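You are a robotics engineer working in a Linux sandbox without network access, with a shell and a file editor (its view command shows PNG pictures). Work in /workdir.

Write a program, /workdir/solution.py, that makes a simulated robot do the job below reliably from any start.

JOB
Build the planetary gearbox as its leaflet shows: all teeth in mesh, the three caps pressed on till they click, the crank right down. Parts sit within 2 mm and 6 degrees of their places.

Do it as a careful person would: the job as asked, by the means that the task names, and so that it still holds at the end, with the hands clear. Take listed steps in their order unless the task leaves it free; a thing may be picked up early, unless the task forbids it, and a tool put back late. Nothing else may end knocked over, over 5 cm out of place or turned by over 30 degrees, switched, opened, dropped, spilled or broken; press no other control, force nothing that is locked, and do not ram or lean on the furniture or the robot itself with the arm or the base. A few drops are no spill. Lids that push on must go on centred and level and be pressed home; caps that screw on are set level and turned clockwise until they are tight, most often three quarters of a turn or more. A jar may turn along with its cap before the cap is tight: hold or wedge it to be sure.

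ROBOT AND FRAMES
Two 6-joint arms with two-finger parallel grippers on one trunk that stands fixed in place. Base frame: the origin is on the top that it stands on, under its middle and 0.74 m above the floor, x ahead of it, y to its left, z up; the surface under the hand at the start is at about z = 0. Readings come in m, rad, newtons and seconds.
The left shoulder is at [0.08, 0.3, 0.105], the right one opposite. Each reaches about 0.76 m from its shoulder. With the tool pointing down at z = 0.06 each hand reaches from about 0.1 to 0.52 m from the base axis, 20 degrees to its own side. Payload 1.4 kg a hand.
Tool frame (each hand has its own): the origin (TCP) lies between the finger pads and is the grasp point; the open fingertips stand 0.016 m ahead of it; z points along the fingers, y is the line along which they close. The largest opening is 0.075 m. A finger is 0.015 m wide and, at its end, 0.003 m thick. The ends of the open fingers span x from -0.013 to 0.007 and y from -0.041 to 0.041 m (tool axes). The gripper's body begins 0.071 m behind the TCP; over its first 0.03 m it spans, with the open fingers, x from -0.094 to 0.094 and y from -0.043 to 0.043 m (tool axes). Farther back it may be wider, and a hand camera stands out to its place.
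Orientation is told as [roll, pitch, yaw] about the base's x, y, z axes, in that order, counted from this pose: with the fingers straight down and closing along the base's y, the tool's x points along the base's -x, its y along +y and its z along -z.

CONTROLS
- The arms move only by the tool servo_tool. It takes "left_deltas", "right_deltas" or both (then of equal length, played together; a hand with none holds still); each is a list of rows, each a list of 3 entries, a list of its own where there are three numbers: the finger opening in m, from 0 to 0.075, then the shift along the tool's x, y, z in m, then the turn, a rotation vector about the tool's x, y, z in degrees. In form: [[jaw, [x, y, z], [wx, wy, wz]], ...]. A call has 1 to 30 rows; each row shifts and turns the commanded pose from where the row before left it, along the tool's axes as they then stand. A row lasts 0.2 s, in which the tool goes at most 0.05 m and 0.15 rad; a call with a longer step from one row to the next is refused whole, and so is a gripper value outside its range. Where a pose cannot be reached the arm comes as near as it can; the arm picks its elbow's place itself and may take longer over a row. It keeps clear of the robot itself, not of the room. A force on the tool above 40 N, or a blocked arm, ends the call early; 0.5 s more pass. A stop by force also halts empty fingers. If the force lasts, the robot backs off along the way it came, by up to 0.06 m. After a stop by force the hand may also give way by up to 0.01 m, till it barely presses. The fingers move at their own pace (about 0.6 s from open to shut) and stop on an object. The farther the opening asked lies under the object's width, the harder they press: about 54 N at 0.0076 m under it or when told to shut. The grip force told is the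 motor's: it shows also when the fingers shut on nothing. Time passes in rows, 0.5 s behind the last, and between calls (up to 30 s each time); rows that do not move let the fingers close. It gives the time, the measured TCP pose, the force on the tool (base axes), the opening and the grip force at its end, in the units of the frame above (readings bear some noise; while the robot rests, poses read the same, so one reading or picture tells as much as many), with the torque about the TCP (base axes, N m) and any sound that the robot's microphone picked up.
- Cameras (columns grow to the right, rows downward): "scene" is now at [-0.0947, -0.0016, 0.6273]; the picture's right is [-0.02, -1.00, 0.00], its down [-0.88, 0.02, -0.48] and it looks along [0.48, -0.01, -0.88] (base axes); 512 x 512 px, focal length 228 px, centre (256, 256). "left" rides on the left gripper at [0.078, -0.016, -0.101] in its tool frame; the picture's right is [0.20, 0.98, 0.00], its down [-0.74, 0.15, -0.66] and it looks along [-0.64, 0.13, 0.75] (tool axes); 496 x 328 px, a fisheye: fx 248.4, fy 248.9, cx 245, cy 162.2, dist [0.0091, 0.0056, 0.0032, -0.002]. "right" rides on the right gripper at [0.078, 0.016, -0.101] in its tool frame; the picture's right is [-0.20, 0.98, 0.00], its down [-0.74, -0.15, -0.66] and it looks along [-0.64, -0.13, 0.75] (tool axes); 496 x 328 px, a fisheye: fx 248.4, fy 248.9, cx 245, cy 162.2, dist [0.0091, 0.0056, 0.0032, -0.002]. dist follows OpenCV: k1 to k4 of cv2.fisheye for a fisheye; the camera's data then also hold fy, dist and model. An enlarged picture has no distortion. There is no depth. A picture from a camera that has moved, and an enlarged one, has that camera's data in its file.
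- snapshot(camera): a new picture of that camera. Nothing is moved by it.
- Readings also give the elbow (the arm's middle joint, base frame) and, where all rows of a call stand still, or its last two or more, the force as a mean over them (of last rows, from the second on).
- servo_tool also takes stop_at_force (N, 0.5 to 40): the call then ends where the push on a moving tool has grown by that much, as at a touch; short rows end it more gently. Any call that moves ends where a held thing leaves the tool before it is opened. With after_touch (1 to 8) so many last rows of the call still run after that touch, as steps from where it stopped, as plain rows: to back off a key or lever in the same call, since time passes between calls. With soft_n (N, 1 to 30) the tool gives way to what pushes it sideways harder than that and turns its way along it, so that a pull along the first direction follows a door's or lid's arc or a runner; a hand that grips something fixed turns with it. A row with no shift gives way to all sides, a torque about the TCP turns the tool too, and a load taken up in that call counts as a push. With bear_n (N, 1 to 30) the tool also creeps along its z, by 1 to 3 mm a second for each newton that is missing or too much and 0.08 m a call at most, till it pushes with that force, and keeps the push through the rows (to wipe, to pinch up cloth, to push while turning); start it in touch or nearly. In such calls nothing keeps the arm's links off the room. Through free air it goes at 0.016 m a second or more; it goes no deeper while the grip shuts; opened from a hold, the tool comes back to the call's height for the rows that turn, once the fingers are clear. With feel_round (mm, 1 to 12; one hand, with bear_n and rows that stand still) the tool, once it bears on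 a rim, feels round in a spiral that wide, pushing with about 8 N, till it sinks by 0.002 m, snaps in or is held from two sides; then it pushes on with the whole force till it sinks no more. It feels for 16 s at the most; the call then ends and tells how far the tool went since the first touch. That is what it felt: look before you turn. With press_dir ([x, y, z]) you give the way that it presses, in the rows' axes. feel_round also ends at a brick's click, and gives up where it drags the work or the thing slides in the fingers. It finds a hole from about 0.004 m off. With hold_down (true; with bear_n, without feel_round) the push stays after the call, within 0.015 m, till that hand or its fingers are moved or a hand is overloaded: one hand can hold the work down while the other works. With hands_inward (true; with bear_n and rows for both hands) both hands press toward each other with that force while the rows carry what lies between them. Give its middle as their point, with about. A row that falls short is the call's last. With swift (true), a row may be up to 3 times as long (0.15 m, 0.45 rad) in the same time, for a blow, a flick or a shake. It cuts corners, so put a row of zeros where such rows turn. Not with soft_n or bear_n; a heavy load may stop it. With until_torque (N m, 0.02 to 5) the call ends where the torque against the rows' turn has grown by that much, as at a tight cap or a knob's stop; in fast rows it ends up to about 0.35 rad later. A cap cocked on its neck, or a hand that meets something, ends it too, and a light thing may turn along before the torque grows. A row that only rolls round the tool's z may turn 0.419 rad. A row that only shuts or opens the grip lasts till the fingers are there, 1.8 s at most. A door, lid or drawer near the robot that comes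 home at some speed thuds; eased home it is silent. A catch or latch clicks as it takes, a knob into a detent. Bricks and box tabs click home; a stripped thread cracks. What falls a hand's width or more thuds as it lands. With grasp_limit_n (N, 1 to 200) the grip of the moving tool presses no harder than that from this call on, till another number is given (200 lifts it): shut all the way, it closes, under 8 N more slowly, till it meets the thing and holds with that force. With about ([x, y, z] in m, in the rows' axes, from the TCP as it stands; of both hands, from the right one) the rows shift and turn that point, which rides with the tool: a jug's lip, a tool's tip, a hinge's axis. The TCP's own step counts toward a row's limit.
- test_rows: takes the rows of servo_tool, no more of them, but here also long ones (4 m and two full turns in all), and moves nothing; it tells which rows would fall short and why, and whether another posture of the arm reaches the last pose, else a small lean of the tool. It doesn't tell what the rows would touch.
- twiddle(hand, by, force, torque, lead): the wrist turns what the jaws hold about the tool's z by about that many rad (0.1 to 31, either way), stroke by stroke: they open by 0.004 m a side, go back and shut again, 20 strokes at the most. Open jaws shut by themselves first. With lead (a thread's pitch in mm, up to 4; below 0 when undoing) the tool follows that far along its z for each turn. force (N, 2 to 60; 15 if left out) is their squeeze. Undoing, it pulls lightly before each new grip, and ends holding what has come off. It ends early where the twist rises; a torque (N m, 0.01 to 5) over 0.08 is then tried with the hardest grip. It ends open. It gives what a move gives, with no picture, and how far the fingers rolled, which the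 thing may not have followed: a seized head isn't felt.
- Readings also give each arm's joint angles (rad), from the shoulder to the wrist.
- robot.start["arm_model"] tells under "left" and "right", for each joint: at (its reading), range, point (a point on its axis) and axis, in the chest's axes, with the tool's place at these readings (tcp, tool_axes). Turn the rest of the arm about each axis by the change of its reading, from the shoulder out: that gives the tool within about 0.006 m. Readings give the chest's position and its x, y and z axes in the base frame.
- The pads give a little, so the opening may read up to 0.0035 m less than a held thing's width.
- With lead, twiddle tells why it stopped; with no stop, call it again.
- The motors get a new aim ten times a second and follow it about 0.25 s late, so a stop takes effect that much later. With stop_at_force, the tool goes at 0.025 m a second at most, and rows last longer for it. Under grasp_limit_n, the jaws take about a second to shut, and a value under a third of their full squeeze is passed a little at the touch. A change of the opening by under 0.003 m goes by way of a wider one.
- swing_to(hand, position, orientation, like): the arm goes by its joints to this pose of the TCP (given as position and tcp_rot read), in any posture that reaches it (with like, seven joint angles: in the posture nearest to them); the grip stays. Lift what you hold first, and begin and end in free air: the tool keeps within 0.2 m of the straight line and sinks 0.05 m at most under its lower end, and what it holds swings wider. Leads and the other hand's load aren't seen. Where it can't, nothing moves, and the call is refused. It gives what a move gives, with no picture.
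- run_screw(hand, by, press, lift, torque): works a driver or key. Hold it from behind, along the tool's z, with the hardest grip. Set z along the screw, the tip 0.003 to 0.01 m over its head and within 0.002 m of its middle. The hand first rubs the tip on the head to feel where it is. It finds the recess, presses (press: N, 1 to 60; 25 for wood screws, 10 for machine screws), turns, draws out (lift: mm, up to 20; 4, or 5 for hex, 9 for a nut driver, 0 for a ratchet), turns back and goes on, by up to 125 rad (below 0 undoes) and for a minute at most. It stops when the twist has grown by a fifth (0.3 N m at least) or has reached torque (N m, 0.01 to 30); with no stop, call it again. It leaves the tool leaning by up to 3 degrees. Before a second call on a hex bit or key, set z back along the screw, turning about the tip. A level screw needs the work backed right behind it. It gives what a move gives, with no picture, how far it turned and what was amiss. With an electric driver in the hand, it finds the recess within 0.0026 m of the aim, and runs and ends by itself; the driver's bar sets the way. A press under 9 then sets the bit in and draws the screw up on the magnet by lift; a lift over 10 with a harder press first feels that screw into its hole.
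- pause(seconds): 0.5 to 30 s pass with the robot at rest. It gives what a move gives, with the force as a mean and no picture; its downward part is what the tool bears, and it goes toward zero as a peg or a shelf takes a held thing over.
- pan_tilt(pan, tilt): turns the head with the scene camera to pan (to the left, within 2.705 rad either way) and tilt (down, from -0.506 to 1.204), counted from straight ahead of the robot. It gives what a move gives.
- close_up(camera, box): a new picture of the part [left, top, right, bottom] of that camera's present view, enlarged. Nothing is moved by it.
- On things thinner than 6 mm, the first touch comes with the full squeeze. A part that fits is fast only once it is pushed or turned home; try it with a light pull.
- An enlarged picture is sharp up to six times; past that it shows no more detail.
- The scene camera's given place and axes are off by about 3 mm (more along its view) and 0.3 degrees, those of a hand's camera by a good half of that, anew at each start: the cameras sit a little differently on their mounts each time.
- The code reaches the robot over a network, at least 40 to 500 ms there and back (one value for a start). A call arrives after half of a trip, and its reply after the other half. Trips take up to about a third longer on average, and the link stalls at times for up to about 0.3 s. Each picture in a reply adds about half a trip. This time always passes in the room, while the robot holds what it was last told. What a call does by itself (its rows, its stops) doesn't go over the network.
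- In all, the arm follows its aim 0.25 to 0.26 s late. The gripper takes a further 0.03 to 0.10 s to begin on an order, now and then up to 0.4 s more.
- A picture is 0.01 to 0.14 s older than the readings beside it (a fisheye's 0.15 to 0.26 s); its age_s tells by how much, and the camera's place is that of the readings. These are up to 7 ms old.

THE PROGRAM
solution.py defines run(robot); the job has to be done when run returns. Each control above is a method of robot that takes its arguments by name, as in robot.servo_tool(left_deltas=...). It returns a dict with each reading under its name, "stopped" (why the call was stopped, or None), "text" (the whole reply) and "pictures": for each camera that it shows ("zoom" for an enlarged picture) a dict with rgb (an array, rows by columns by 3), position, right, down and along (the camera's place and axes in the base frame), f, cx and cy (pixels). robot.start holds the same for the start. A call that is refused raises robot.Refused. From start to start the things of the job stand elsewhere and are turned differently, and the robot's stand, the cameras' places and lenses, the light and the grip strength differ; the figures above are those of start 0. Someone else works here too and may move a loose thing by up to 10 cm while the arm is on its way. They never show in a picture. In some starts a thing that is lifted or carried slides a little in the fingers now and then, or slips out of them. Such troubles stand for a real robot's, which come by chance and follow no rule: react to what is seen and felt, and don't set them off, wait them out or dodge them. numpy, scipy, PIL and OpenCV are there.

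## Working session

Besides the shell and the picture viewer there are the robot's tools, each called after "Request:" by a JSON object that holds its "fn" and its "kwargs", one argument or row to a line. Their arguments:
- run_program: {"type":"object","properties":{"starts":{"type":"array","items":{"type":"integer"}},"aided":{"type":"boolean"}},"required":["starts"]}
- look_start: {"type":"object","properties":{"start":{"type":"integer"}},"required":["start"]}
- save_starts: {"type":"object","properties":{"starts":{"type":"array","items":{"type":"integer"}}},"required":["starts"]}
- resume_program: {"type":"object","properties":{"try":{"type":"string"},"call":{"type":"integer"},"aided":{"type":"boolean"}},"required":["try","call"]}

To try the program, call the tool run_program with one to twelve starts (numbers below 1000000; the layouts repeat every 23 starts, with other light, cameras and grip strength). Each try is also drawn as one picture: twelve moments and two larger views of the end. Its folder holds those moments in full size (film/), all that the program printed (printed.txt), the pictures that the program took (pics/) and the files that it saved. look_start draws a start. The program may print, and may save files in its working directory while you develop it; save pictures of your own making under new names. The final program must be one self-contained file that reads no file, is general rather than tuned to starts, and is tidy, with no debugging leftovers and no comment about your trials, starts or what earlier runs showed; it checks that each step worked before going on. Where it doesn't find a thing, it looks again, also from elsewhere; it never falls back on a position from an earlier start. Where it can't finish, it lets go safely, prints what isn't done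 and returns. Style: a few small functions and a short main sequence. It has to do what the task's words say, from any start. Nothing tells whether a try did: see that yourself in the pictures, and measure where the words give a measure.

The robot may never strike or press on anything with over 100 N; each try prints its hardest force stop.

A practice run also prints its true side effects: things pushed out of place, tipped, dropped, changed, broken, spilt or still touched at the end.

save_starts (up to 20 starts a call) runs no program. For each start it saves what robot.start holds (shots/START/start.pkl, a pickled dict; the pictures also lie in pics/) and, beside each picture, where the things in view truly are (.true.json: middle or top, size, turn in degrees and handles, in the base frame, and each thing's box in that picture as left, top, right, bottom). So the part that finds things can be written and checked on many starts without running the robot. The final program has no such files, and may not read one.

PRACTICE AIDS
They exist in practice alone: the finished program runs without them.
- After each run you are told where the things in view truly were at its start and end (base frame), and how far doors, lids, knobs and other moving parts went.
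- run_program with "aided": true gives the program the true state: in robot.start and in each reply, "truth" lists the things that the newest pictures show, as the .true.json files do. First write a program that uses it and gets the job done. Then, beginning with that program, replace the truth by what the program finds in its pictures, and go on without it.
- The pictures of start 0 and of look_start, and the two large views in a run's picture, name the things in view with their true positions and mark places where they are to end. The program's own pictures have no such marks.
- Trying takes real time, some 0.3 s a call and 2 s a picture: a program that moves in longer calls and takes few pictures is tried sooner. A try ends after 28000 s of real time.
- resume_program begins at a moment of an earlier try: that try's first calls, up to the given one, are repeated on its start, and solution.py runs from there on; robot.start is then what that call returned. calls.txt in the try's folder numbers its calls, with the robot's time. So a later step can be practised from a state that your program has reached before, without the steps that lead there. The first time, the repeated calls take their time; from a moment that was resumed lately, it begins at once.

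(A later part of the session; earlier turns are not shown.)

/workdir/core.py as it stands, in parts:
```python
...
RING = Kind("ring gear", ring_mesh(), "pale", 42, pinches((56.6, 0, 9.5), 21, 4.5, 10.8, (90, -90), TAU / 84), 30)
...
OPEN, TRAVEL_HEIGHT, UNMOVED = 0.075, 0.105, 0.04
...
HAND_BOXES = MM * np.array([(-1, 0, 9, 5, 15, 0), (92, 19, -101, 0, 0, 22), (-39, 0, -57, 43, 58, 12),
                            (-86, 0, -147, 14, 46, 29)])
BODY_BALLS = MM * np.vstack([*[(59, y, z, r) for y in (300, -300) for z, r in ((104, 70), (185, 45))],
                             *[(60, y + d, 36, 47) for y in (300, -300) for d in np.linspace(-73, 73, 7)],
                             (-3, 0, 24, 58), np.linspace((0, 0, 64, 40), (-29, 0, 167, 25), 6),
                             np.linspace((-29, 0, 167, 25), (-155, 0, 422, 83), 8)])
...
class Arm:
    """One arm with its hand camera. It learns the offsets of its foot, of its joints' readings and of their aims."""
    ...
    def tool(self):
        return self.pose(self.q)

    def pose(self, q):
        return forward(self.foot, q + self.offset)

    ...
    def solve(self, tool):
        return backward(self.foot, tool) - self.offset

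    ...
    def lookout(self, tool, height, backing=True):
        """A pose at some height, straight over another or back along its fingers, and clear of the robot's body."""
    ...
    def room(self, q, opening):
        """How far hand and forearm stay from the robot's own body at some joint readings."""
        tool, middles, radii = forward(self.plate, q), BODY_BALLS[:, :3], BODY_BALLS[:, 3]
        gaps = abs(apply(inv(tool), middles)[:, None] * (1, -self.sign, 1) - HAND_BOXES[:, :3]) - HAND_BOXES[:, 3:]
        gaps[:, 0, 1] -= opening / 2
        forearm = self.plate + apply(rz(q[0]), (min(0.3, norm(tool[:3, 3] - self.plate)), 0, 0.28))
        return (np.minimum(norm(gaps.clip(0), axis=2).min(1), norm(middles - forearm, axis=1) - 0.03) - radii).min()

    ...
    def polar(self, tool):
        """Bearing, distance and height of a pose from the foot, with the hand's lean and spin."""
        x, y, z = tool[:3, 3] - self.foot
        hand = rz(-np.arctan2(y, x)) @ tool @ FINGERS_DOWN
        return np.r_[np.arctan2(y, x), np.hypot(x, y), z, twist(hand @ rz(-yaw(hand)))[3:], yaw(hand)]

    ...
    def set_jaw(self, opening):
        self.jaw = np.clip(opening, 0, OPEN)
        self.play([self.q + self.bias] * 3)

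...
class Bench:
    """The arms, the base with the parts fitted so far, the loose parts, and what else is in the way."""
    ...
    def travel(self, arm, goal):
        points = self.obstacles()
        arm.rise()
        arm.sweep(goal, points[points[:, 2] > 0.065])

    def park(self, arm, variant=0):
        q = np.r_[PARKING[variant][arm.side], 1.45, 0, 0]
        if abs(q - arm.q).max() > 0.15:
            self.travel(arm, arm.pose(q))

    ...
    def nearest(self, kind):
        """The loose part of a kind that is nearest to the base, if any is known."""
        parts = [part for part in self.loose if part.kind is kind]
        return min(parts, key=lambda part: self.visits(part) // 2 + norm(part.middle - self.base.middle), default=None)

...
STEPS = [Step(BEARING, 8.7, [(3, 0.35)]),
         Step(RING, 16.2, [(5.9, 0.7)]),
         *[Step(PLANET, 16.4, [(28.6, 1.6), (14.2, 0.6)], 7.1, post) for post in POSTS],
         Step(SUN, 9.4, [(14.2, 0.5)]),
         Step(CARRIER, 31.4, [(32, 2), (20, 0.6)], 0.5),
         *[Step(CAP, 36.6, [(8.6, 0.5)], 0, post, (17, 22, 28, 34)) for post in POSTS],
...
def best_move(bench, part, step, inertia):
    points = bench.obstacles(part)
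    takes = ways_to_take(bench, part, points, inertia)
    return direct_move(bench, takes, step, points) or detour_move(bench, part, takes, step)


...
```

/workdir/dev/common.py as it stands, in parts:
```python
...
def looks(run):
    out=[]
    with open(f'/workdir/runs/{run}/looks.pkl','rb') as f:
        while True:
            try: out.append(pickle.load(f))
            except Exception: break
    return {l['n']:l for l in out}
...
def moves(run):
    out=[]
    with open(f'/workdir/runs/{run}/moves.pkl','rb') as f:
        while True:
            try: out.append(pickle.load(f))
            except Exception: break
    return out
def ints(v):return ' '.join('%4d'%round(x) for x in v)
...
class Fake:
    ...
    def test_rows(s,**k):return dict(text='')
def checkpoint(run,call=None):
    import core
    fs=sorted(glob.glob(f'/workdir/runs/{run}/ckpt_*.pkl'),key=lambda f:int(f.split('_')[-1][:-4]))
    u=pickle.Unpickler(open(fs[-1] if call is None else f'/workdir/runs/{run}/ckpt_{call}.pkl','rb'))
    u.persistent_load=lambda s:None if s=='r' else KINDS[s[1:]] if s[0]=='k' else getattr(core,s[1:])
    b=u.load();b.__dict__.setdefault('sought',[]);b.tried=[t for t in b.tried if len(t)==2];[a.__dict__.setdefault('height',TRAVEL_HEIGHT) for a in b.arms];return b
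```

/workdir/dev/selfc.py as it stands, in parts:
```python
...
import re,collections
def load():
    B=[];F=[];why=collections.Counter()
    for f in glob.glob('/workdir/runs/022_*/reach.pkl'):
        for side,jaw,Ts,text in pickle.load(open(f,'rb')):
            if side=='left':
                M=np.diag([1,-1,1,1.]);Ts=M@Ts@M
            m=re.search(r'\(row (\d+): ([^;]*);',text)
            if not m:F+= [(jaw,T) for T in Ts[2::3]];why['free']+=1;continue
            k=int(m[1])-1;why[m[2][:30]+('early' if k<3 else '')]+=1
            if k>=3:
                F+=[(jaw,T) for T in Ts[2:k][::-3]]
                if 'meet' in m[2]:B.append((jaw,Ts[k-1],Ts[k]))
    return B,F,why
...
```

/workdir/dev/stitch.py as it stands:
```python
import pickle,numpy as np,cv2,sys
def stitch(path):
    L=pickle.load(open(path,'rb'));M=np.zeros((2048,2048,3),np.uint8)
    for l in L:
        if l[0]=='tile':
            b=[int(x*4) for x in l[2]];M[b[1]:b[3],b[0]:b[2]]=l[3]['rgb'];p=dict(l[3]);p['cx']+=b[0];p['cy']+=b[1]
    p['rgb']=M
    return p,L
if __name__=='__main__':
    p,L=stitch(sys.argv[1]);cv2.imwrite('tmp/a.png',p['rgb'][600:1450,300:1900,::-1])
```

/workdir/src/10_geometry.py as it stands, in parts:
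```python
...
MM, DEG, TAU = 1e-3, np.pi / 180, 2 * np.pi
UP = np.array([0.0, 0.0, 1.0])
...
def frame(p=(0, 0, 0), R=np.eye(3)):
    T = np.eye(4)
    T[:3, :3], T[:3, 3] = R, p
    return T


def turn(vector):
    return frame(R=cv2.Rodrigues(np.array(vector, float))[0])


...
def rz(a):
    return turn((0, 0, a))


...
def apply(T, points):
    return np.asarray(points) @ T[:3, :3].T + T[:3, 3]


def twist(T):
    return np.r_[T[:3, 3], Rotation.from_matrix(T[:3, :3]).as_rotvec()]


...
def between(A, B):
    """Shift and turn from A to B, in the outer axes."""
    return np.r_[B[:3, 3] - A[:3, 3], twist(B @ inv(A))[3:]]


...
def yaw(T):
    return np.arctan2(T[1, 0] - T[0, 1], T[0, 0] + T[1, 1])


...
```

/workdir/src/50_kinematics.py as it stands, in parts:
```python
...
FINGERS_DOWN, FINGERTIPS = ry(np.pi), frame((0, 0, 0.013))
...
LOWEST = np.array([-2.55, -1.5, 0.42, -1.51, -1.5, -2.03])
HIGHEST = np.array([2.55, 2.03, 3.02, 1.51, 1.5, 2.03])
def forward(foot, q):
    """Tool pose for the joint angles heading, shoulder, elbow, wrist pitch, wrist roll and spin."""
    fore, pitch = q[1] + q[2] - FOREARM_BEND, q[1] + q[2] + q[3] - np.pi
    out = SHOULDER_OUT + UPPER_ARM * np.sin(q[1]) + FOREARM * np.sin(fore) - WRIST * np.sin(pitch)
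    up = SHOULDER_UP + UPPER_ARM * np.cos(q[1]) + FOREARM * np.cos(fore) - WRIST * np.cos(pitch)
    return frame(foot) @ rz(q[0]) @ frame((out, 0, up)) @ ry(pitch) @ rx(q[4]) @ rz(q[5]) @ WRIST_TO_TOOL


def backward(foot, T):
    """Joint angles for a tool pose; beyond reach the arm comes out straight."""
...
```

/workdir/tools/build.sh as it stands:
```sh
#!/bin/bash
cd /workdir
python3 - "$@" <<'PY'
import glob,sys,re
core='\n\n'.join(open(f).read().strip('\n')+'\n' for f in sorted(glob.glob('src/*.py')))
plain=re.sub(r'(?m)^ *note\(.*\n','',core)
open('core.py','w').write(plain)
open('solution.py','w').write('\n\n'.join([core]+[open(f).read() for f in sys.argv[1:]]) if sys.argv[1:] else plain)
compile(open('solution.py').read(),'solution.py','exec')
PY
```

```bash
cd /workdir && cat > dev/reach3.py <<'E'
import re, pickle
def note(*a):pass
def run(robot):
    rng=np.random.default_rng(int(abs(robot.start['left_position'][0])*1e6)+int(abs(robot.start['right_position'][2])*1e5))
    data=[];bench=Bench(robot)
    for arm in bench.arms:
        bench.park(bench.arms[arm is bench.arms[0]])
        bench.travel(arm,arm.pose(np.array([-arm.sign*1.2,0.3,1.4,1.3,0,0])))
        side=arm.side;T0=forward(arm.foot,arm.aim);n=0
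        while n<250:
            h=-arm.sign*rng.uniform(1.35,1.7)
            w=np.r_[h,0.53,rng.uniform(0.012,0.04) if rng.random()<.6 else rng.uniform(.04,.12),rng.normal(0,0.15),rng.uniform(-0.7,-0.1),0,rng.normal(0,.5) if rng.random()<.6 else rng.uniform(-2,2)]
            w0=w.copy();w0[1]=0.41
            P=lambda w:frame(arm.foot)@rz(w[0])@frame((w[1],0,w[2]))@turn(w[3:6])@rz(w[6])@FINGERS_DOWN
            jaw=float(rng.choice([0.02,0.038,0.055,0.075]))
            Ts=[P(x) for x in np.linspace(w0,w,61)]
            qs=np.array([backward(arm.foot,T) for T in Ts]);rm=np.array([arm.room(q,jaw) for q in qs]);ok=((qs>LOWEST)&(qs<HIGHEST)).all(1)
            good=np.flatnonzero(ok&(rm>.025))
            if not len(good):continue
            k=good[-1];Ts,ok,rm=Ts[k:k+26],ok[k:k+26],rm[k:k+26];m=len(Ts) if ok.all() else np.argmin(ok)
            if rm[:m].min()>-.003:continue
            Ts=Ts[:m];wa=arm.polar(Ts[0]);wa[0]=-arm.sign*1.25
            al=[T0,T0,P(wa)]+Ts
            rows=[[jaw,s[:3].tolist(),(s[3:]/DEG).tolist()] for s in [twist(inv(a)@b) for a,b in zip(al,al[1:])]]
            try:r=robot.test_rows(**{side+'_deltas':rows})
            except robot.Refused:continue
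            data.append((side,jaw,np.array(al[1:]),r['text']));n+=1
    pickle.dump(data,open('reach.pkl','wb'))
E
tools/build.sh dev/reach3.py
```

```text
(no output)
```

Request:
{"fn": "run_program", "kwargs": {
  "starts": [1,2],
  "aided": true
}}

```text
start 1: the program ran to its end; ended at 236 s after 507 calls; force stops 0; side effects: none; picture: runs/028_start1/film.png
truly, at the start (base frame, m): gearbox base middle [0.163, 0.026, 0.023], turned -141.0 degrees; red-sealed bearing middle [0.241, -0.19, 0.022], turned -70.0 degrees; ring gear middle [0.389, 0.295, 0.007], turned 170.0 degrees; planet gear middle [0.306, 0.146, 0.007], turned -101.0 degrees; planet gear middle [0.135, 0.204, 0.007], turned -135.0 degrees; planet gear middle [0.25, 0.326, 0.007], turned 32.0 degrees; sun gear middle [0.153, -0.187, 0.027], turned 149.0 degrees; three-armed carrier middle [0.377, -0.176, 0.022], turned -62.0 degrees; crank middle [0.313, 0.032, 0.017], turned -44.0 degrees; post cap middle [0.442, 0.165, 0.007], turned -170.0 degrees; post cap middle [0.457, -0.016, 0.007], turned 87.0 degrees; post cap middle [0.413, -0.043, 0.007], turned -125.0 degrees; gearbox parts board middle [0.326, -0.196, 0.012], turned -70.0 degrees; thumb nut middle [0.33, 0.425, 0.015], turned -90.0 degrees; thumb nut middle [0.33, 0.485, 0.015], turned -90.0 degrees; reject tray middle [0.22, 0.435, 0.013], turned -90.0 degrees
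truly, at the end (base frame, m): gearbox base middle [0.163, 0.026, 0.023], turned -141.0 degrees; red-sealed bearing middle [0.241, -0.19, 0.022], turned -70.0 degrees; ring gear middle [0.389, 0.295, 0.007], turned 170.0 degrees; planet gear middle [0.306, 0.146, 0.007], turned -101.0 degrees; planet gear middle [0.135, 0.204, 0.007], turned -135.0 degrees; planet gear middle [0.25, 0.326, 0.007], turned 32.0 degrees; sun gear middle [0.153, -0.187, 0.027], turned 149.0 degrees; three-armed carrier middle [0.377, -0.176, 0.022], turned -62.0 degrees; crank middle [0.313, 0.032, 0.017], turned -44.0 degrees; post cap middle [0.442, 0.165, 0.007], turned -170.0 degrees; post cap middle [0.457, -0.016, 0.007], turned 87.0 degrees; post cap middle [0.413, -0.043, 0.007], turned -125.0 degrees; slatted cowl middle [0.36, 0.585, 0.01], turned -90.0 degrees; thumb nut middle [0.33, 0.485, 0.015], turned -90.0 degrees; cooling fan middle [0.345, 0.685, 0.005], turned -90.0 degrees; reject tray middle [0.22, 0.435, 0.013], turned -90.0 degrees

start 2: the program ran to its end; ended at 86 s after 507 calls; force stops 0; side effects: none; picture: runs/028_start2/film.png
truly, at the start (base frame, m): gearbox base middle [0.26, -0.273, 0.023], turned -59.0 degrees; red-sealed bearing middle [0.227, -0.426, 0.022], turned -90.0 degrees; ring gear middle [0.384, -0.021, 0.007], turned -67.0 degrees; planet gear middle [0.185, -0.133, 0.007], turned -76.0 degrees; planet gear middle [0.238, -0.028, 0.007], turned -71.0 degrees; planet gear middle [0.127, -0.003, 0.007], turned 4.0 degrees; sun gear middle [0.282, -0.568, 0.027], turned 57.0 degrees; three-armed carrier middle [0.36, -0.458, 0.022], turned -82.0 degrees; crank middle [0.397, -0.303, 0.017], turned 95.0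 degrees; post cap middle [0.443, -0.197, 0.007], turned 124.0 degrees; post cap middle [0.405, -0.211, 0.007], turned 63.0 degrees; post cap middle [0.357, -0.141, 0.007], turned 148.0 degrees; slatted cowl middle [0.36, 0.285, 0.01], turned -90.0 degrees; cooling fan middle [0.345, 0.385, 0.005], turned -90.0 degrees; printhead leaflet middle [0.559, 0.31, 0.133], turned -90.0 degrees; thumb nut middle [0.33, 0.185, 0.015], turned -90.0 degrees
truly, at the end (base frame, m): gearbox base middle [0.26, -0.273, 0.023], turned -59.0 degrees; ring gear middle [0.384, -0.021, 0.007], turned -67.0 degrees; planet gear middle [0.185, -0.133, 0.007], turned -76.0 degrees; planet gear middle [0.238, -0.028, 0.007], turned -71.0 degrees; planet gear middle [0.127, -0.003, 0.007], turned 4.0 degrees; sun gear middle [0.282, -0.568, 0.027], turned 57.0 degrees; crank middle [0.397, -0.303, 0.017], turned 95.0 degrees; post cap middle [0.443, -0.197, 0.007], turned 124.0 degrees; post cap middle [0.405, -0.211, 0.007], turned 63.0 degrees; post cap middle [0.357, -0.141, 0.007], turned 148.0 degrees; new hotend middle [0.232, 0.508, 0.024], turned -90.0 degrees; burnt hotend middle [0.232, 0.452, 0.024], turned -90.0 degrees; hotend rest middle [0.225, 0.48, 0.012], turned -90.0 degrees; hotend clamp middle [0.34, 0.47, 0.007], turned -90.0 degrees; reject tray middle [0.22, 0.135, 0.013], turned -90.0 degrees; thumb nut middle [0.33, 0.125, 0.015], turned -90.0 degrees
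```

```bash
cd /workdir && export OMP_NUM_THREADS=1 OPENBLAS_NUM_THREADS=1 && sed -i "s/def load():/def load(run='022'):/; s#'/workdir/runs/022_\*/reach.pkl'#'/workdir/runs/%s_*/reach.pkl'%run#" dev/selfc.py && cat > dev/t36.py <<'E'
from selfc import *
foot=np.array([.06,-.3,0])
def D(T,jaw):
    gaps = abs(apply(inv(T), BODY_BALLS[:,:3])[:, None] - HAND_BOXES[:, :3]) - HAND_BOXES[:, 3:]
    gaps[:, 0, 1] -= jaw / 2
    return (norm(gaps.clip(0), axis=2)-BODY_BALLS[:,3:])*1e3
for run in('028','022'):
    B,F,why=load(run);print(why,len(B),len(F))
    G=collections.defaultdict(list)
    for jaw,A,T in B:
        d=D(T,jaw);b,k=np.unravel_index(d.argmin(),d.shape);G[(['tip','cam','slide','wrist'][k],'sh%d'%b if b<4 else 'pl%d'%((b-4)//7) if b<18 else 'mast')].append((D(A,jaw).min(),d.min()))
    for k,v in sorted(G.items()):
        v=np.array(v);print(k,len(v),'last free',np.percentile(v[:,0],[0,10,50]),'first hit',np.percentile(v[:,1],[10,50,90,100]))
E
python3 dev/t36.py
```

```text
Counter({'free': 538, "the arm would meet the robot's": 457, "the arm would meet the robot'searly": 5}) 457 7404
('slide', 'pl0') 49 last free [-9.37 -7.85  0.6 ] first hit [-9.22 -0.73  9.69 12.77]
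('slide', 'sh0') 177 last free [-18.2  -13.45  -2.27] first hit [-15.21  -4.04   5.82  12.58]
('slide', 'sh1') 3 last free [-11.67  -9.82  -2.41] first hit [-11.62  -4.4    0.27   1.43]
('tip', 'pl0') 228 last free [-17.26  -6.79   3.  ] first hit [-8.29  1.36  9.64 14.1 ]
Counter({"the arm would meet the robot's": 1399, 'free': 1075, "the arm would meet the robot'searly": 225, 'joint 4 at its end (1 is at thearly': 1}) 1399 18650
('cam', 'mast') 43 last free [-15.55  -3.6    4.39] first hit [-14.36  -5.24   2.58   7.21]
('cam', 'pl1') 12 last free [-26.69  -9.33   1.63] first hit [-7.48 -2.07  5.29  6.57]
('cam', 'sh2') 197 last free [-16.01  -4.43   1.92] first hit [-9.66 -4.19  1.9   9.06]
('cam', 'sh3') 55 last free [-33.82 -28.21  -8.72] first hit [-29.04 -15.    -2.81   6.03]
('slide', 'mast') 227 last free [-11.56  -3.18   4.41] first hit [-12.38  -4.69   2.32  21.95]
('slide', 'pl1') 100 last free [-7.82 -2.15  3.04] first hit [-8.03 -2.72  2.65 11.51]
('slide', 'sh2') 365 last free [-13.2   -3.78   2.11] first hit [-10.55  -4.98  -0.11   7.88]
('slide', 'sh3') 7 last free [-10.62 -10.39   3.12] first hit [-17.42  -2.68   4.21   9.35]
('tip', 'mast') 92 last free [-23.21  -5.5    2.12] first hit [-17.12  -7.63   1.53  10.94]
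('tip', 'pl1') 166 last free [-17.54 -10.26  -0.43] first hit [-14.51  -5.26   8.59  15.94]
('tip', 'sh2') 65 last free [-14.17  -6.98  -0.04] first hit [-14.23  -6.7    0.07   8.58]
('wrist', 'mast') 60 last free [-18.82 -10.16   0.86] first hit [-19.87  -5.57   7.62  23.85]
('wrist', 'pl1') 1 last free [-13.94 -13.94 -13.94] first hit [-20.52 -20.52 -20.52 -20.52]
('wrist', 'sh2') 2 last free [ 3.3   5.7  15.29] first hit [ 2.26 11.7  21.14 23.5 ]
('wrist', 'sh3') 7 last free [-25.53 -23.24  -6.24] first hit [-31.22 -11.55  -3.47   1.14]
```

```bash
cd /workdir && export OMP_NUM_THREADS=1 OPENBLAS_NUM_THREADS=1 && cat > dev/t37.py <<'E'
from selfc import *
from scipy.optimize import least_squares
# hand = capsules (some ride on the fingers), body = capsules / rounded boxes
B,F,_=load('022');B2,F2,_=load('028');B+=B2;F+=F2
seed=int(sys.argv[1]);rng=np.random.default_rng(seed)
F=[F[i] for i in rng.choice(len(F),1200,replace=False)]
foot=np.array([.06,-.3,0])
def prep(Ts,jaw):
    Ts=np.array(Ts);q=np.array([backward(foot,T) for T in Ts]);return Ts,np.array(jaw),q
free=prep([b[1] for b in B]+[f[1] for f in F],[b[0] for b in B+F]);hit=prep([b[2] for b in B],[b[0] for b in B])
def segdist(a,b,c,d):
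    u,v,w=b-a,d-c,a-c
    A,Bb,C,Dd,E=[(x*y).sum(-1) for x,y in((u,u),(u,v),(v,v),(u,w),(v,w))]
    A=A+1e-9;C=C+1e-9
    s=((Bb*E-C*Dd)/(A*C-Bb*Bb+1e-9)).clip(0,1);t=((Bb*s+E)/C).clip(0,1);s=((Bb*t-Dd)/A).clip(0,1)
    return norm(w+s[...,None]*u-t[...,None]*v,axis=-1)
# capsules in the tool: a, b, r ; first two ride on each finger
H0=np.array([[-5,8,0,-30,10,-50,12],[-45,20,-55,-45,-60,-55,20],[92,19,-90,92,19,-112,15],[-44,-50,-85,-44,50,-85,40],[-70,-20,-150,-70,20,-150,40]],float)
NAMES=['finger','rack','cam','slide','wrist']
p0=np.array([73,36,35, 20,104,20,104,50, 0,104,52, 0,24,45, 0,64,-29,167,25, -155,422,60.])
def dists(x,D):
    T,jaw,q=D;H=x[:H0.size].reshape(-1,7);p=x[H0.size:];n=len(T)
    o=np.c_[np.cos(q[:,0]),np.sin(q[:,0]),0*jaw];f=foot*1e3;c=lambda *v:np.tile(np.array(v,float),(n,1))
    body=[(c(60,-300-p[0],p[1]),c(60,-300+p[0],p[1]),p[2]),(c(60,300-p[0],p[1]),c(60,300+p[0],p[1]),p[2]),
      (f+p[3]*o+p[4]*UP,f+p[5]*o+p[6]*UP,p[7]),(c(60,300+p[8],p[9]),c(60,300+p[8],p[9]),p[10]),
      (c(p[11],0,p[12]),c(p[11],0,p[12]),p[13]),(c(p[14],0,p[15]),c(p[16],0,p[17]),p[18]),(c(p[16],0,p[17]),c(p[19],0,p[20]),p[21]-35)]
    out=[]
    for k,h in enumerate(H):
        ds=[]
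        for s in((1,-1) if k<2 else(1,)):
            e=[(np.einsum('nij,nj->ni',T[:,:3,:3],(v+np.outer(jaw*500*(k<2),(0,1,0)))*(1,s,1))+T[:,:3,3]*1e3) for v in(h[:3],h[3:6])]
            ds.append(np.array([segdist(*e,a,b)-r-h[6] for a,b,r in body]).T)
        out.append(np.min(ds,0))
    return np.hstack(out)
x0=np.r_[H0.ravel(),p0]
def res(x,t):
    sm=lambda d:-t*np.log(np.exp(-d.clip(-60,200)/t).sum(1))
    return np.r_[np.minimum(sm(dists(x,free)),0),np.maximum(sm(dists(x,hit)),0),0.05*(x-x0)]
x=x0+rng.normal(0,1+2*(seed>1),len(x0))
for t in (3,1,.4):x=least_squares(res,x,args=(t,),loss='soft_l1',f_scale=2,max_nfev=25).x
print(np.abs(res(x,.4)).sum());print(x[:H0.size].reshape(-1,7).round());print(x[H0.size:].round())
dh=dists(x,hit);df=dists(x,free).min(1)
print('which\n',np.bincount(dh.argmin(1),minlength=35).reshape(5,-1));print('hit pct',np.percentile(dh.min(1),[50,80,90,95,98,99,100]),'free',np.percentile(df[:len(B)],[0,1,5,20,50]))
E
(timeout 550 python3 dev/t37.py 1 > tmp/o1.txt &  timeout 550 python3 dev/t37.py 2 > tmp/o2.txt; wait); cat tmp/o1.txt tmp/o2.txt
```

```text
4006.7816668981104
[[  -3.    6.    6.    1.   21.  -63.   16.]
 [   1.  -64.  -62.   -7.  -52.    2.   17.]
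 [  82.   19.  -86.   89.   18. -114.   19.]
 [ -19.  -35.  -64.  -63.   39.  -64.   37.]
 [ -68.  -43.  -63.  -85.   29. -137.   34.]]
[  72.   33.   36.   22.  106.    1.  134.   37.  -32.   29.   68.    1.   26.   45.    2.   75.   -8.   96.   25. -124.  431.   52.]
which
 [[152 120 225  25  48  38   7]
 [ 67 173 111  39  18  19   7]
 [ 11   0 237   0   0  17  29]
 [ 46  25 103  68  14  78  47]
 [  8   0  18   7   4  37  58]]
hit pct [-2.5   1.48  3.72  5.65  9.05 11.88 30.47] free [-25.74 -11.52  -5.8   -1.16   2.64]
3998.3827092388274
[[  -3.    5.    4.   -2.   21.  -65.   17.]
 [  -1.  -64.  -66.   -7.  -50.    3.   17.]
 [  84.   19.  -83.   92.   18. -113.   17.]
 [ -65.  -45.  -63.  -64.   43.  -60.   32.]
 [ -79.  -18. -163.  -77.   29. -118.   38.]]
[  72.   34.   37.   18.  104.   -2.  131.   41.  -33.   27.   69.   -1.   31.   46.    8.   84.  -25.  136.   17. -108.  431.   54.]
which
 [[149 119 258  23  59  28   8]
 [ 76 181 129  42  22  15   6]
 [ 11   0 238   0   2  17  27]
 [ 49  23  62  69  34  98  49]
 [  1   0   5   0   0  14  42]]
hit pct [-2.48  1.65  3.77  5.73  9.   12.17 27.7 ] free [-24.28 -11.36  -6.08  -1.36   2.69]
```

```bash
cd /workdir && export OMP_NUM_THREADS=1 OPENBLAS_NUM_THREADS=1 && sed -i 's/return Ts,np.array(jaw),q/return Ts,0*np.array(jaw)+.075,q/' dev/t37.py && (timeout 550 python3 dev/t37.py 1 > tmp/o1.txt &  timeout 550 python3 dev/t37.py 2 > tmp/o2.txt; wait); cat tmp/o1.txt tmp/o2.txt
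```

```text
2467.8424992810537
[[  -1.   -1.    6.  -56.   13.  -50.   15.]
 [ -76.    9.  -72.  -55.  -64.  -67.   28.]
 [  86.   19.  -83.   93.   19. -110.   14.]
 [  -6.  -51.  -56.   -3.   49.  -54.   21.]
 [ -74.  -12. -163.  -69.   12. -137.   43.]]
[  72.   41.   36.   13.  100.   -2.  123.   48.   16.  127.   53.   -5.   27.   51.    7.   88.  -32.  159.   17. -100.  436.   55.]
which
 [[212 433 142   1  81  52   2]
 [ 19  14  19   5  22 102  47]
 [ 15   0 232   0   2  25  18]
 [ 55   4 279   0  11  17   8]
 [  1   0   5   0   0   6  27]]
hit pct [-2.16  0.58  1.88  3.46  6.59 11.68 30.68] free [-25.05  -8.39  -3.39  -0.37   2.3 ]
2402.040321098819
[[  -3.   -2.    6.   -1.   18.  -66.   19.]
 [ -29.    6.  -19.   12.  -49. -117.   17.]
 [  85.   19.  -82.   92.   19. -115.   18.]
 [ -67.  -46.  -63.  -72.   45.  -70.   33.]
 [ -93.  -21. -170.  -75.   35. -159.   29.]]
[ 71.  39.  34.  16. 105.  -4. 130.  41.  35. 116.  70.  -4.  29.  47.   9.  85. -38. 173.  13. -85. 429.  53.]
which
 [[213 194 363   0  73  46   7]
 [ 34 230  41   1  21  10   1]
 [ 13   0 236   0   3  26  17]
 [ 35  22  42  10  28 130  29]
 [  0   0   1   0   0   5  25]]
hit pct [-2.18  0.6   2.    3.25  6.75 10.09 26.91] free [-24.1   -9.16  -3.51  -0.41   2.45]
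```

```bash
cd /workdir && cat > dev/reach4.py <<'E'
import re, pickle
def note(*a):pass
def run(robot):
    rng=np.random.default_rng(int(abs(robot.start['left_position'][0])*1e6)+int(abs(robot.start['right_position'][2])*1e5))
    data=[];bench=Bench(robot)
    for arm in bench.arms:
      bench.park(bench.arms[arm is bench.arms[0]])
      bench.travel(arm,arm.pose(np.array([-arm.sign*0.8,0.1,1.6,1.35,0,0])))
      for jaw in (0.03,0.053):
        arm.set_jaw(jaw);robot.pause(seconds=1)
        side=arm.side;T0=forward(arm.foot,arm.aim);n=0
        while n<300:
            u=rng.random();z=rng.uniform(0.012,0.04) if rng.random()<.6 else rng.uniform(.04,.15)
            if u<.25:
                w=np.r_[-arm.sign*rng.uniform(1.35,1.7),0.53,z,rng.normal(0,0.15),rng.uniform(-0.7,-0.1),0,rng.normal(0,.5) if rng.random()<.6 else rng.uniform(-2,2)]
                w0=w.copy();w0[1]=0.41
            else:
                h=-arm.sign*(rng.uniform(0.7,2.3) if rng.random()<0.75 else rng.uniform(-1.5,1))
                w=np.r_[h,rng.uniform(0.05,0.46) if abs(h)>0.9 else rng.uniform(0.03,0.15),z,rng.normal(0,0.2),rng.normal(-.1,0.25),0,rng.uniform(-2,2)]
                w0=w.copy()
                if rng.random()<0.6:w0[0]=np.clip(h,-.6,.6);w0[1]=max(w[1],rng.uniform(0.18,0.33)+0.2*max(0,-w[4]))
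                else:w0[1]=rng.uniform(.17,.2) if abs(h)>0.9 else 0.3
            P=lambda w:frame(arm.foot)@rz(w[0])@frame((w[1],0,w[2]))@turn(w[3:6])@rz(w[6])@FINGERS_DOWN
            Ts=[P(x) for x in np.linspace(w0,w,int(np.hypot((w[0]-w0[0])*w0[1],w[1]-w0[1])/.003)+3)]
            qs=np.array([backward(arm.foot,T) for T in Ts]);rm=np.array([arm.room(q,jaw) for q in qs]);ok=((qs>LOWEST)&(qs<HIGHEST)).all(1)
            if rm.min()>-.003 or rm[0]<.025:continue
            k=np.argmax(rm<.025)-1
            Ts,ok,rm=Ts[k:k+26],ok[k:k+26],rm[k:k+26];m=len(Ts) if ok.all() else np.argmin(ok)
            if m<3 or rm[:m].min()>-.003:continue
            Ts=Ts[:m];wa=arm.polar(Ts[0]);wb=wa.copy()
            if u<.25:wa[0]=wb[0]=-arm.sign*1.25
            else:wa=w0.copy();wa[0]=np.clip(wa[0],-.8,.8);wb=(w0+wb)/2
            al=[T0,P(wa),P(wb)]+Ts
            rows=[[jaw,s[:3].tolist(),(s[3:]/DEG).tolist()] for s in [twist(inv(a)@b) for a,b in zip(al,al[1:])]]
            try:r=robot.test_rows(**{side+'_deltas':rows})
            except robot.Refused:continue
            data.append((side,jaw,np.array(al[1:]),r['text']));n+=1
    pickle.dump(data,open('reach.pkl','wb'))
E
tools/build.sh dev/reach4.py
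```

```text
(no output)
```

Request:
{"fn": "run_program", "kwargs": {
  "starts": [1,2],
  "aided": true
}}

```text
start 1: the program ran to its end; ended at 523 s after 1215 calls; force stops 0; side effects: none; picture: runs/029_start1/film.png
truly, at the start (base frame, m): gearbox base middle [0.163, 0.026, 0.023], turned -141.0 degrees; red-sealed bearing middle [0.241, -0.19, 0.022], turned -70.0 degrees; ring gear middle [0.389, 0.295, 0.007], turned 170.0 degrees; planet gear middle [0.306, 0.146, 0.007], turned -101.0 degrees; planet gear middle [0.135, 0.204, 0.007], turned -135.0 degrees; planet gear middle [0.25, 0.326, 0.007], turned 32.0 degrees; sun gear middle [0.153, -0.187, 0.027], turned 149.0 degrees; three-armed carrier middle [0.377, -0.176, 0.022], turned -62.0 degrees; crank middle [0.313, 0.032, 0.017], turned -44.0 degrees; post cap middle [0.442, 0.165, 0.007], turned -170.0 degrees; post cap middle [0.457, -0.016, 0.007], turned 87.0 degrees; post cap middle [0.413, -0.043, 0.007], turned -125.0 degrees; gearbox parts board middle [0.326, -0.196, 0.012], turned -70.0 degrees; thumb nut middle [0.33, 0.425, 0.015], turned -90.0 degrees; thumb nut middle [0.33, 0.485, 0.015], turned -90.0 degrees; reject tray middle [0.22, 0.435, 0.013], turned -90.0 degrees
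truly, at the end (base frame, m): gearbox base middle [0.163, 0.026, 0.023], turned -141.0 degrees; red-sealed bearing middle [0.241, -0.19, 0.022], turned -70.0 degrees; ring gear middle [0.389, 0.295, 0.007], turned 170.0 degrees; planet gear middle [0.306, 0.146, 0.007], turned -101.0 degrees; planet gear middle [0.135, 0.204, 0.007], turned -135.0 degrees; planet gear middle [0.25, 0.326, 0.007], turned 32.0 degrees; sun gear middle [0.153, -0.187, 0.027], turned 149.0 degrees; three-armed carrier middle [0.377, -0.176, 0.022], turned -62.0 degrees; crank middle [0.313, 0.032, 0.017], turned -44.0 degrees; post cap middle [0.442, 0.165, 0.007], turned -170.0 degrees; post cap middle [0.457, -0.016, 0.007], turned 87.0 degrees; post cap middle [0.413, -0.043, 0.007], turned -125.0 degrees; slatted cowl middle [0.36, 0.585, 0.01], turned -90.0 degrees; thumb nut middle [0.33, 0.485, 0.015], turned -90.0 degrees; gearbox parts board middle [0.326, -0.196, 0.012], turned -70.0 degrees; cooling fan middle [0.345, 0.685, 0.005], turned -90.0 degrees

start 2: the program ran to its end; ended at 159 s after 1214 calls; force stops 0; side effects: none; picture: runs/029_start2/film.png
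truly, at the start (base frame, m): gearbox base middle [0.26, -0.273, 0.023], turned -59.0 degrees; red-sealed bearing middle [0.227, -0.426, 0.022], turned -90.0 degrees; ring gear middle [0.384, -0.021, 0.007], turned -67.0 degrees; planet gear middle [0.185, -0.133, 0.007], turned -76.0 degrees; planet gear middle [0.238, -0.028, 0.007], turned -71.0 degrees; planet gear middle [0.127, -0.003, 0.007], turned 4.0 degrees; sun gear middle [0.282, -0.568, 0.027], turned 57.0 degrees; three-armed carrier middle [0.36, -0.458, 0.022], turned -82.0 degrees; crank middle [0.397, -0.303, 0.017], turned 95.0 degrees; post cap middle [0.443, -0.197, 0.007], turned 124.0 degrees; post cap middle [0.405, -0.211, 0.007], turned 63.0 degrees; post cap middle [0.357, -0.141, 0.007], turned 148.0 degrees; slatted cowl middle [0.36, 0.285, 0.01], turned -90.0 degrees; cooling fan middle [0.345, 0.385, 0.005], turned -90.0 degrees; printhead leaflet middle [0.559, 0.31, 0.133], turned -90.0 degrees; thumb nut middle [0.33, 0.185, 0.015], turned -90.0 degrees
truly, at the end (base frame, m): gearbox base middle [0.26, -0.273, 0.023], turned -59.0 degrees; ring gear middle [0.384, -0.021, 0.007], turned -67.0 degrees; planet gear middle [0.185, -0.133, 0.007], turned -76.0 degrees; planet gear middle [0.238, -0.028, 0.007], turned -71.0 degrees; planet gear middle [0.127, -0.003, 0.007], turned 4.0 degrees; three-armed carrier middle [0.36, -0.458, 0.022], turned -82.0 degrees; crank middle [0.397, -0.303, 0.017], turned 95.0 degrees; post cap middle [0.443, -0.197, 0.007], turned 124.0 degrees; post cap middle [0.405, -0.211, 0.007], turned 63.0 degrees; post cap middle [0.357, -0.141, 0.007], turned 148.0 degrees; new hotend middle [0.232, 0.508, 0.024], turned -90.0 degrees; hotend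 rest middle [0.225, 0.48, 0.012], turned -90.0 degrees; burnt hotend middle [0.232, 0.452, 0.024], turned -90.0 degrees; hotend clamp middle [0.34, 0.47, 0.007], turned -90.0 degrees; cooling fan middle [0.345, 0.385, 0.005], turned -90.0 degrees; thumb nut middle [0.33, 0.125, 0.015], turned -90.0 degrees
```

```bash
cd /workdir && export OMP_NUM_THREADS=1 OPENBLAS_NUM_THREADS=1 && cat > dev/t38.py <<'E'
from selfc import *
from scipy.optimize import least_squares
B=[];F=[]
for run in('022','028','029'):
    b,f,why=load(run);j=lambda x:x if run=='029' else .075
    B+=[(j(x[0]),*x[1:]) for x in b];F+=[(j(x[0]),*x[1:]) for x in f]
seed=int(sys.argv[1]);rng=np.random.default_rng(seed)
F=[F[i] for i in rng.choice(len(F),1000,replace=False)]
foot=np.array([.06,-.3,0])
def prep(Ts,jaw):
    q=np.array([backward(foot,T) for T in Ts]);return inv(np.array(Ts)),np.array(jaw),np.c_[np.cos(q[:,0]),np.sin(q[:,0]),0*q[:,0]]
free=prep([b[1] for b in B]+[f[1] for f in F],[b[0] for b in B+F]);hit=prep([b[2] for b in B],[b[0] for b in B])
H0=np.array([[-1,0,9,5,3,1],[-25,0,-45,30,18,10],[92,19,-101,1,1,22],[-39,0,-62,43,45,12],[-86,0,-147,14,46,29]],float)
p0=np.array([15,106,60, 0,185,40, 73,36,47, 106,70, -3,24,58, 0,64,40, -29,167,25, -155,422,83.])
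def dists(x,D):
    Ti,jaw,o=D;x=x*MM;H=x[:H0.size].reshape(-1,6);p=x[H0.size:];out=[]
    m=np.insert(p[11:].reshape(-1,3),1,0,axis=1)
    S=np.vstack([[.06,-.3,p[1],p[2]],[.06,-.3,p[4],p[5]],[.06,.3,p[9],p[10]],np.linspace([.06,-.3-p[6],p[7],p[8]],[.06,-.3+p[6],p[7],p[8]],7),[.06,.3-p[6],p[7],p[8]],m[0],np.linspace(m[1],m[2],6),np.linspace(m[2],m[3],8)])
    C=np.tile(S[:,:3],(len(Ti),1,1))
    if seed%2:C[:,0]+=p[0]*o;C[:,1]+=p[3]*o
    P=C@Ti[:,:3,:3].transpose(0,2,1)+Ti[:,None,:3,3]
    for k,h in enumerate(H):
        d=abs(P-h[:3])-h[3:6]
        if k<2:d[...,1]-=jaw[:,None]/2
        out.append(np.minimum.reduceat(norm(d.clip(0),axis=2)-S[:,3],[0,2,3,10,11,12,18],axis=1))
    return np.hstack(out)/MM
x0=np.r_[H0.ravel(),p0]
def res(x,t):
    sm=lambda d:-t*np.log(np.exp(-d.clip(-60,200)/t).sum(1))
    H=x[:H0.size].reshape(-1,6)
    return np.r_[np.minimum(sm(dists(x,free)),0),1.5*np.maximum(sm(dists(x,hit)),0),0.1*(x-x0),10*H[:,3:6].clip(None,0).ravel(),10*H[[0,1,3,4],1]]
x=x0+rng.normal(0,1,len(x0))
for t in (2,.5):x=least_squares(res,x,args=(t,),loss='soft_l1',f_scale=4,max_nfev=20).x
print(len(B),np.abs(res(x,.5)).sum());print(x[:H0.size].reshape(-1,6).round());print(x[H0.size:].round())
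dh=dists(x,hit);df=dists(x,free).min(1)
print('which\n',np.bincount(dh.argmin(1),minlength=35).reshape(5,-1));print('hit pct',np.percentile(dh.min(1),[50,80,90,95,98,99,100]),'free',np.percentile(df[:len(B)],[0,1,5,20,50]))
arm=Arm(Fake(1),'right');old=np.array([arm.room(backward(foot,b[2]),b[0]) for b in B])*1e3;oldf=np.array([arm.room(backward(foot,b[1]),b[0]) for b in B])*1e3
print('old hit pct',np.percentile(old,[50,80,90,95,98,99,100]),'free',np.percentile(oldf,[0,1,5,20,50]))
Ts=[(forward(foot,aim),r['right_finger_gap']) for c,st,side,aim,q,bias,r in moves('027_start116') if side=='right' and 'out of reach' in r['text']]
d=dists(x,prep(*zip(*Ts)));print(d.reshape(len(d),5,-1).min(2).round())
E
(timeout 570 python3 dev/t38.py 1 > tmp/o1.txt 2>&1 &  timeout 570 python3 dev/t38.py 2 > tmp/o2.txt 2>&1; wait); cat tmp/o1.txt tmp/o2.txt
```

```text
3671 8432.7635736455
[[  -6.   -0.   -6.   10.    4.    8.]
 [ -41.    0.  -60.   44.   19.    9.]
 [  85.   19. -105.    6.    3.   14.]
 [ -49.   -1.  -77.   43.   36.    9.]
 [ -85.   -0. -159.   16.   36.   19.]]
[   9.  106.   62.    1.  150.   47.   69.   39.   50.   60.   78.   -5.   29.   61.    2.   73.   37.  -35.  167.   28. -185.  416.   96.]
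which
 [[141   4 331 502 161  82   0]
 [570  52 226  58 122 302  14]
 [647   0  45   0   9 112  26]
 [120   0   1   2  10  51   9]
 [ 12   0   1   0   0  30  31]]
hit pct [-2.47  0.63  2.29  3.9   6.15  8.08 31.51] free [-27.26 -12.76  -6.28  -2.1    1.15]
old hit pct [-6.76 -1.3   1.24  3.05  5.39  7.24 23.5 ] free [-38.63 -24.48 -18.15 -10.09  -2.77]
[[ 3. 11. 12. 22. 87.]
 [ 3. 11. 43. 22. 88.]
 [ 3. 12. 12. 23. 88.]
 [ 4. 11. 47. 22. 87.]
 [ 3. 12. 13. 23. 88.]
 [ 4. 11. 44. 22. 87.]
 [ 1. 13. 12. 25. 91.]
 [ 3.  9. 43. 20. 85.]]
3671 8429.685529693465
[[  -6.   -0.   -9.   10.    4.   11.]
 [ -41.    0.  -60.   44.   20.    9.]
 [  88.   20. -104.    5.    0.   14.]
 [ -48.   -1.  -76.   43.   38.    8.]
 [ -77.   -0. -159.   21.   30.   37.]]
[  15.  104.   70.    0.  168.   38.   69.   39.   49.   61.   77.   -4.   30.   60.    1.   72.   37.  -25.  145.   28. -176.  430.   85.]
which
 [[146   4 334 504 160  83   0]
 [569  50 225  58 126 285  41]
 [654   0  46   0  11  99  36]
 [110   0   1   2  13  40  15]
 [ 10   0   1   0   0   9  39]]
hit pct [-2.45  0.63  2.32  3.87  6.21  7.74 30.95] free [-24.81 -12.54  -6.37  -2.15   1.18]
old hit pct [-6.76 -1.3   1.24  3.05  5.39  7.24 23.5 ] free [-38.63 -24.48 -18.15 -10.09  -2.77]
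[[ 3. 11. 11. 23. 71.]
 [ 3. 11. 44. 23. 72.]
 [ 3. 12. 12. 24. 72.]
 [ 4. 11. 48. 23. 71.]
 [ 3. 12. 13. 24. 72.]
 [ 4. 11. 45. 23. 70.]
 [ 1. 13. 11. 26. 75.]
 [ 3. 10. 44. 21. 69.]]
```

```bash
cd /workdir && export OMP_NUM_THREADS=1 OPENBLAS_NUM_THREADS=1 && cat > dev/t39.py <<'E'
from common import *
run='027_start115'
for c,st,side,aim,q,bias,r in moves(run):
    if 60<=c<=96:print(c,side,'q',q,'pos',ints(np.array(r[side+'_position'])*1e3))
L=looks(run);b=checkpoint(run,62);part=b.nearest(RING);M=moves(run)
for n,inertia in zip(range(16,22),(1,1,4,12,30,30)):
    if n>16:
        part.pose=L[n]['found'][0]
        for a in b.arms:a.q=[m[4] for m in M if m[2]==a.side and m[0]<=L[n]['call']][-1]
    m=best_move(b,part,STEPS[1],inertia);tool=part.pose@m.grasp.pose
    print(n,'%.0f'%(yaw(part.pose)/DEG),m.arm.side,'%.1f'%m.cost,ints(tool[:3,3]*1e3),m.arm.solve(tool),between(m.arm.tool,m.arm.lookout(tool,TRAVEL_HEIGHT)))
E
python3 dev/t39.py
```

```text
60 right q [ 1.09  0.21  1.8   1.06 -0.01  0.73] pos  232  -42   73
63 right q [ 1.08  0.19  1.67  1.2  -0.01  0.74] pos  232  -43  110
64 right q [-0.66 -0.12  1.93  1.28 -0.01  0.33] pos  218 -443  124
65 right q [-2.29  0.39  1.26  1.45 -0.01 -0.01] pos -162 -551  147
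66 left q [-0.3   0.68  0.99  1.47 -0.    0.02] pos  435  183  104
67 left q [-0.3   0.68  0.99  1.47 -0.    0.02] pos  435  183  104
69 left q [-0.57  0.76  0.85  1.51 -0.02  0.25] pos  400   65  106
70 left q [-0.57  0.76  0.85  1.51 -0.02  0.25] pos  400   65  106
72 left q [-0.31  0.73  0.92  1.49 -0.03 -0.01] pos  440  174  102
73 left q [-0.31  0.73  0.92  1.49 -0.03 -0.01] pos  440  174  102
75 left q [-0.56  0.75  0.86  1.49 -0.02  0.24] pos  402   66  108
76 left q [-0.56  0.75  0.86  1.49 -0.02  0.24] pos  402   66  108
78 left q [-0.31  0.71  0.95  1.47 -0.02 -0.01] pos  442  175  102
79 left q [-0.31  0.71  0.95  1.47 -0.02 -0.01] pos  442  175  102
81 left q [ 0.91  0.39  1.26  1.45  0.   -0.  ] pos  267  566  148
92 left q [-0.61  0.17  1.73  1.23 -0.02 -0.13] pos  288  145  104
93 left q [-0.6   0.66  1.02  1.44 -0.02 -0.14] pos  386   79  105
94 left q [-0.6   0.66  1.02  1.44 -0.02 -0.14] pos  386   79  105
96 left q [-0.61  0.66  1.29  1.18 -0.03 -0.16] pos  383   79   37
16 1 left 0.7  435  182   21 [-0.3   0.7   1.3   1.14 -0.    0.01] [ 0.16 -0.38 -0.04 -0.02  0.05 -1.19]
17 7 left 0.2  402   65   24 [-0.57  0.77  1.17  1.19 -0.02  0.25] [-0.03 -0.12  0.   -0.03 -0.02 -0.04]
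18 -1 left 0.7  440  178   20 [-0.31  0.72  1.26  1.15 -0.01 -0.01] [ 0.04  0.11 -0.    0.02  0.01 -0.  ]
19 7 left 1.8  401   75   21 [-0.56  0.75  1.2   1.19  0.    0.24] [-0.04 -0.1   0.    0.02 -0.03 -0.  ]
20 -1 left 5.4  439  180   20 [-0.31  0.71  1.27  1.15 -0.   -0.01] [ 0.04  0.11 -0.    0.04  0.02  0.  ]
21 7 left 4.7  400   76   20 [-0.56  0.76  1.2   1.19  0.    0.24] [-0.04 -0.1   0.    0.02 -0.01 -0.  ]
```

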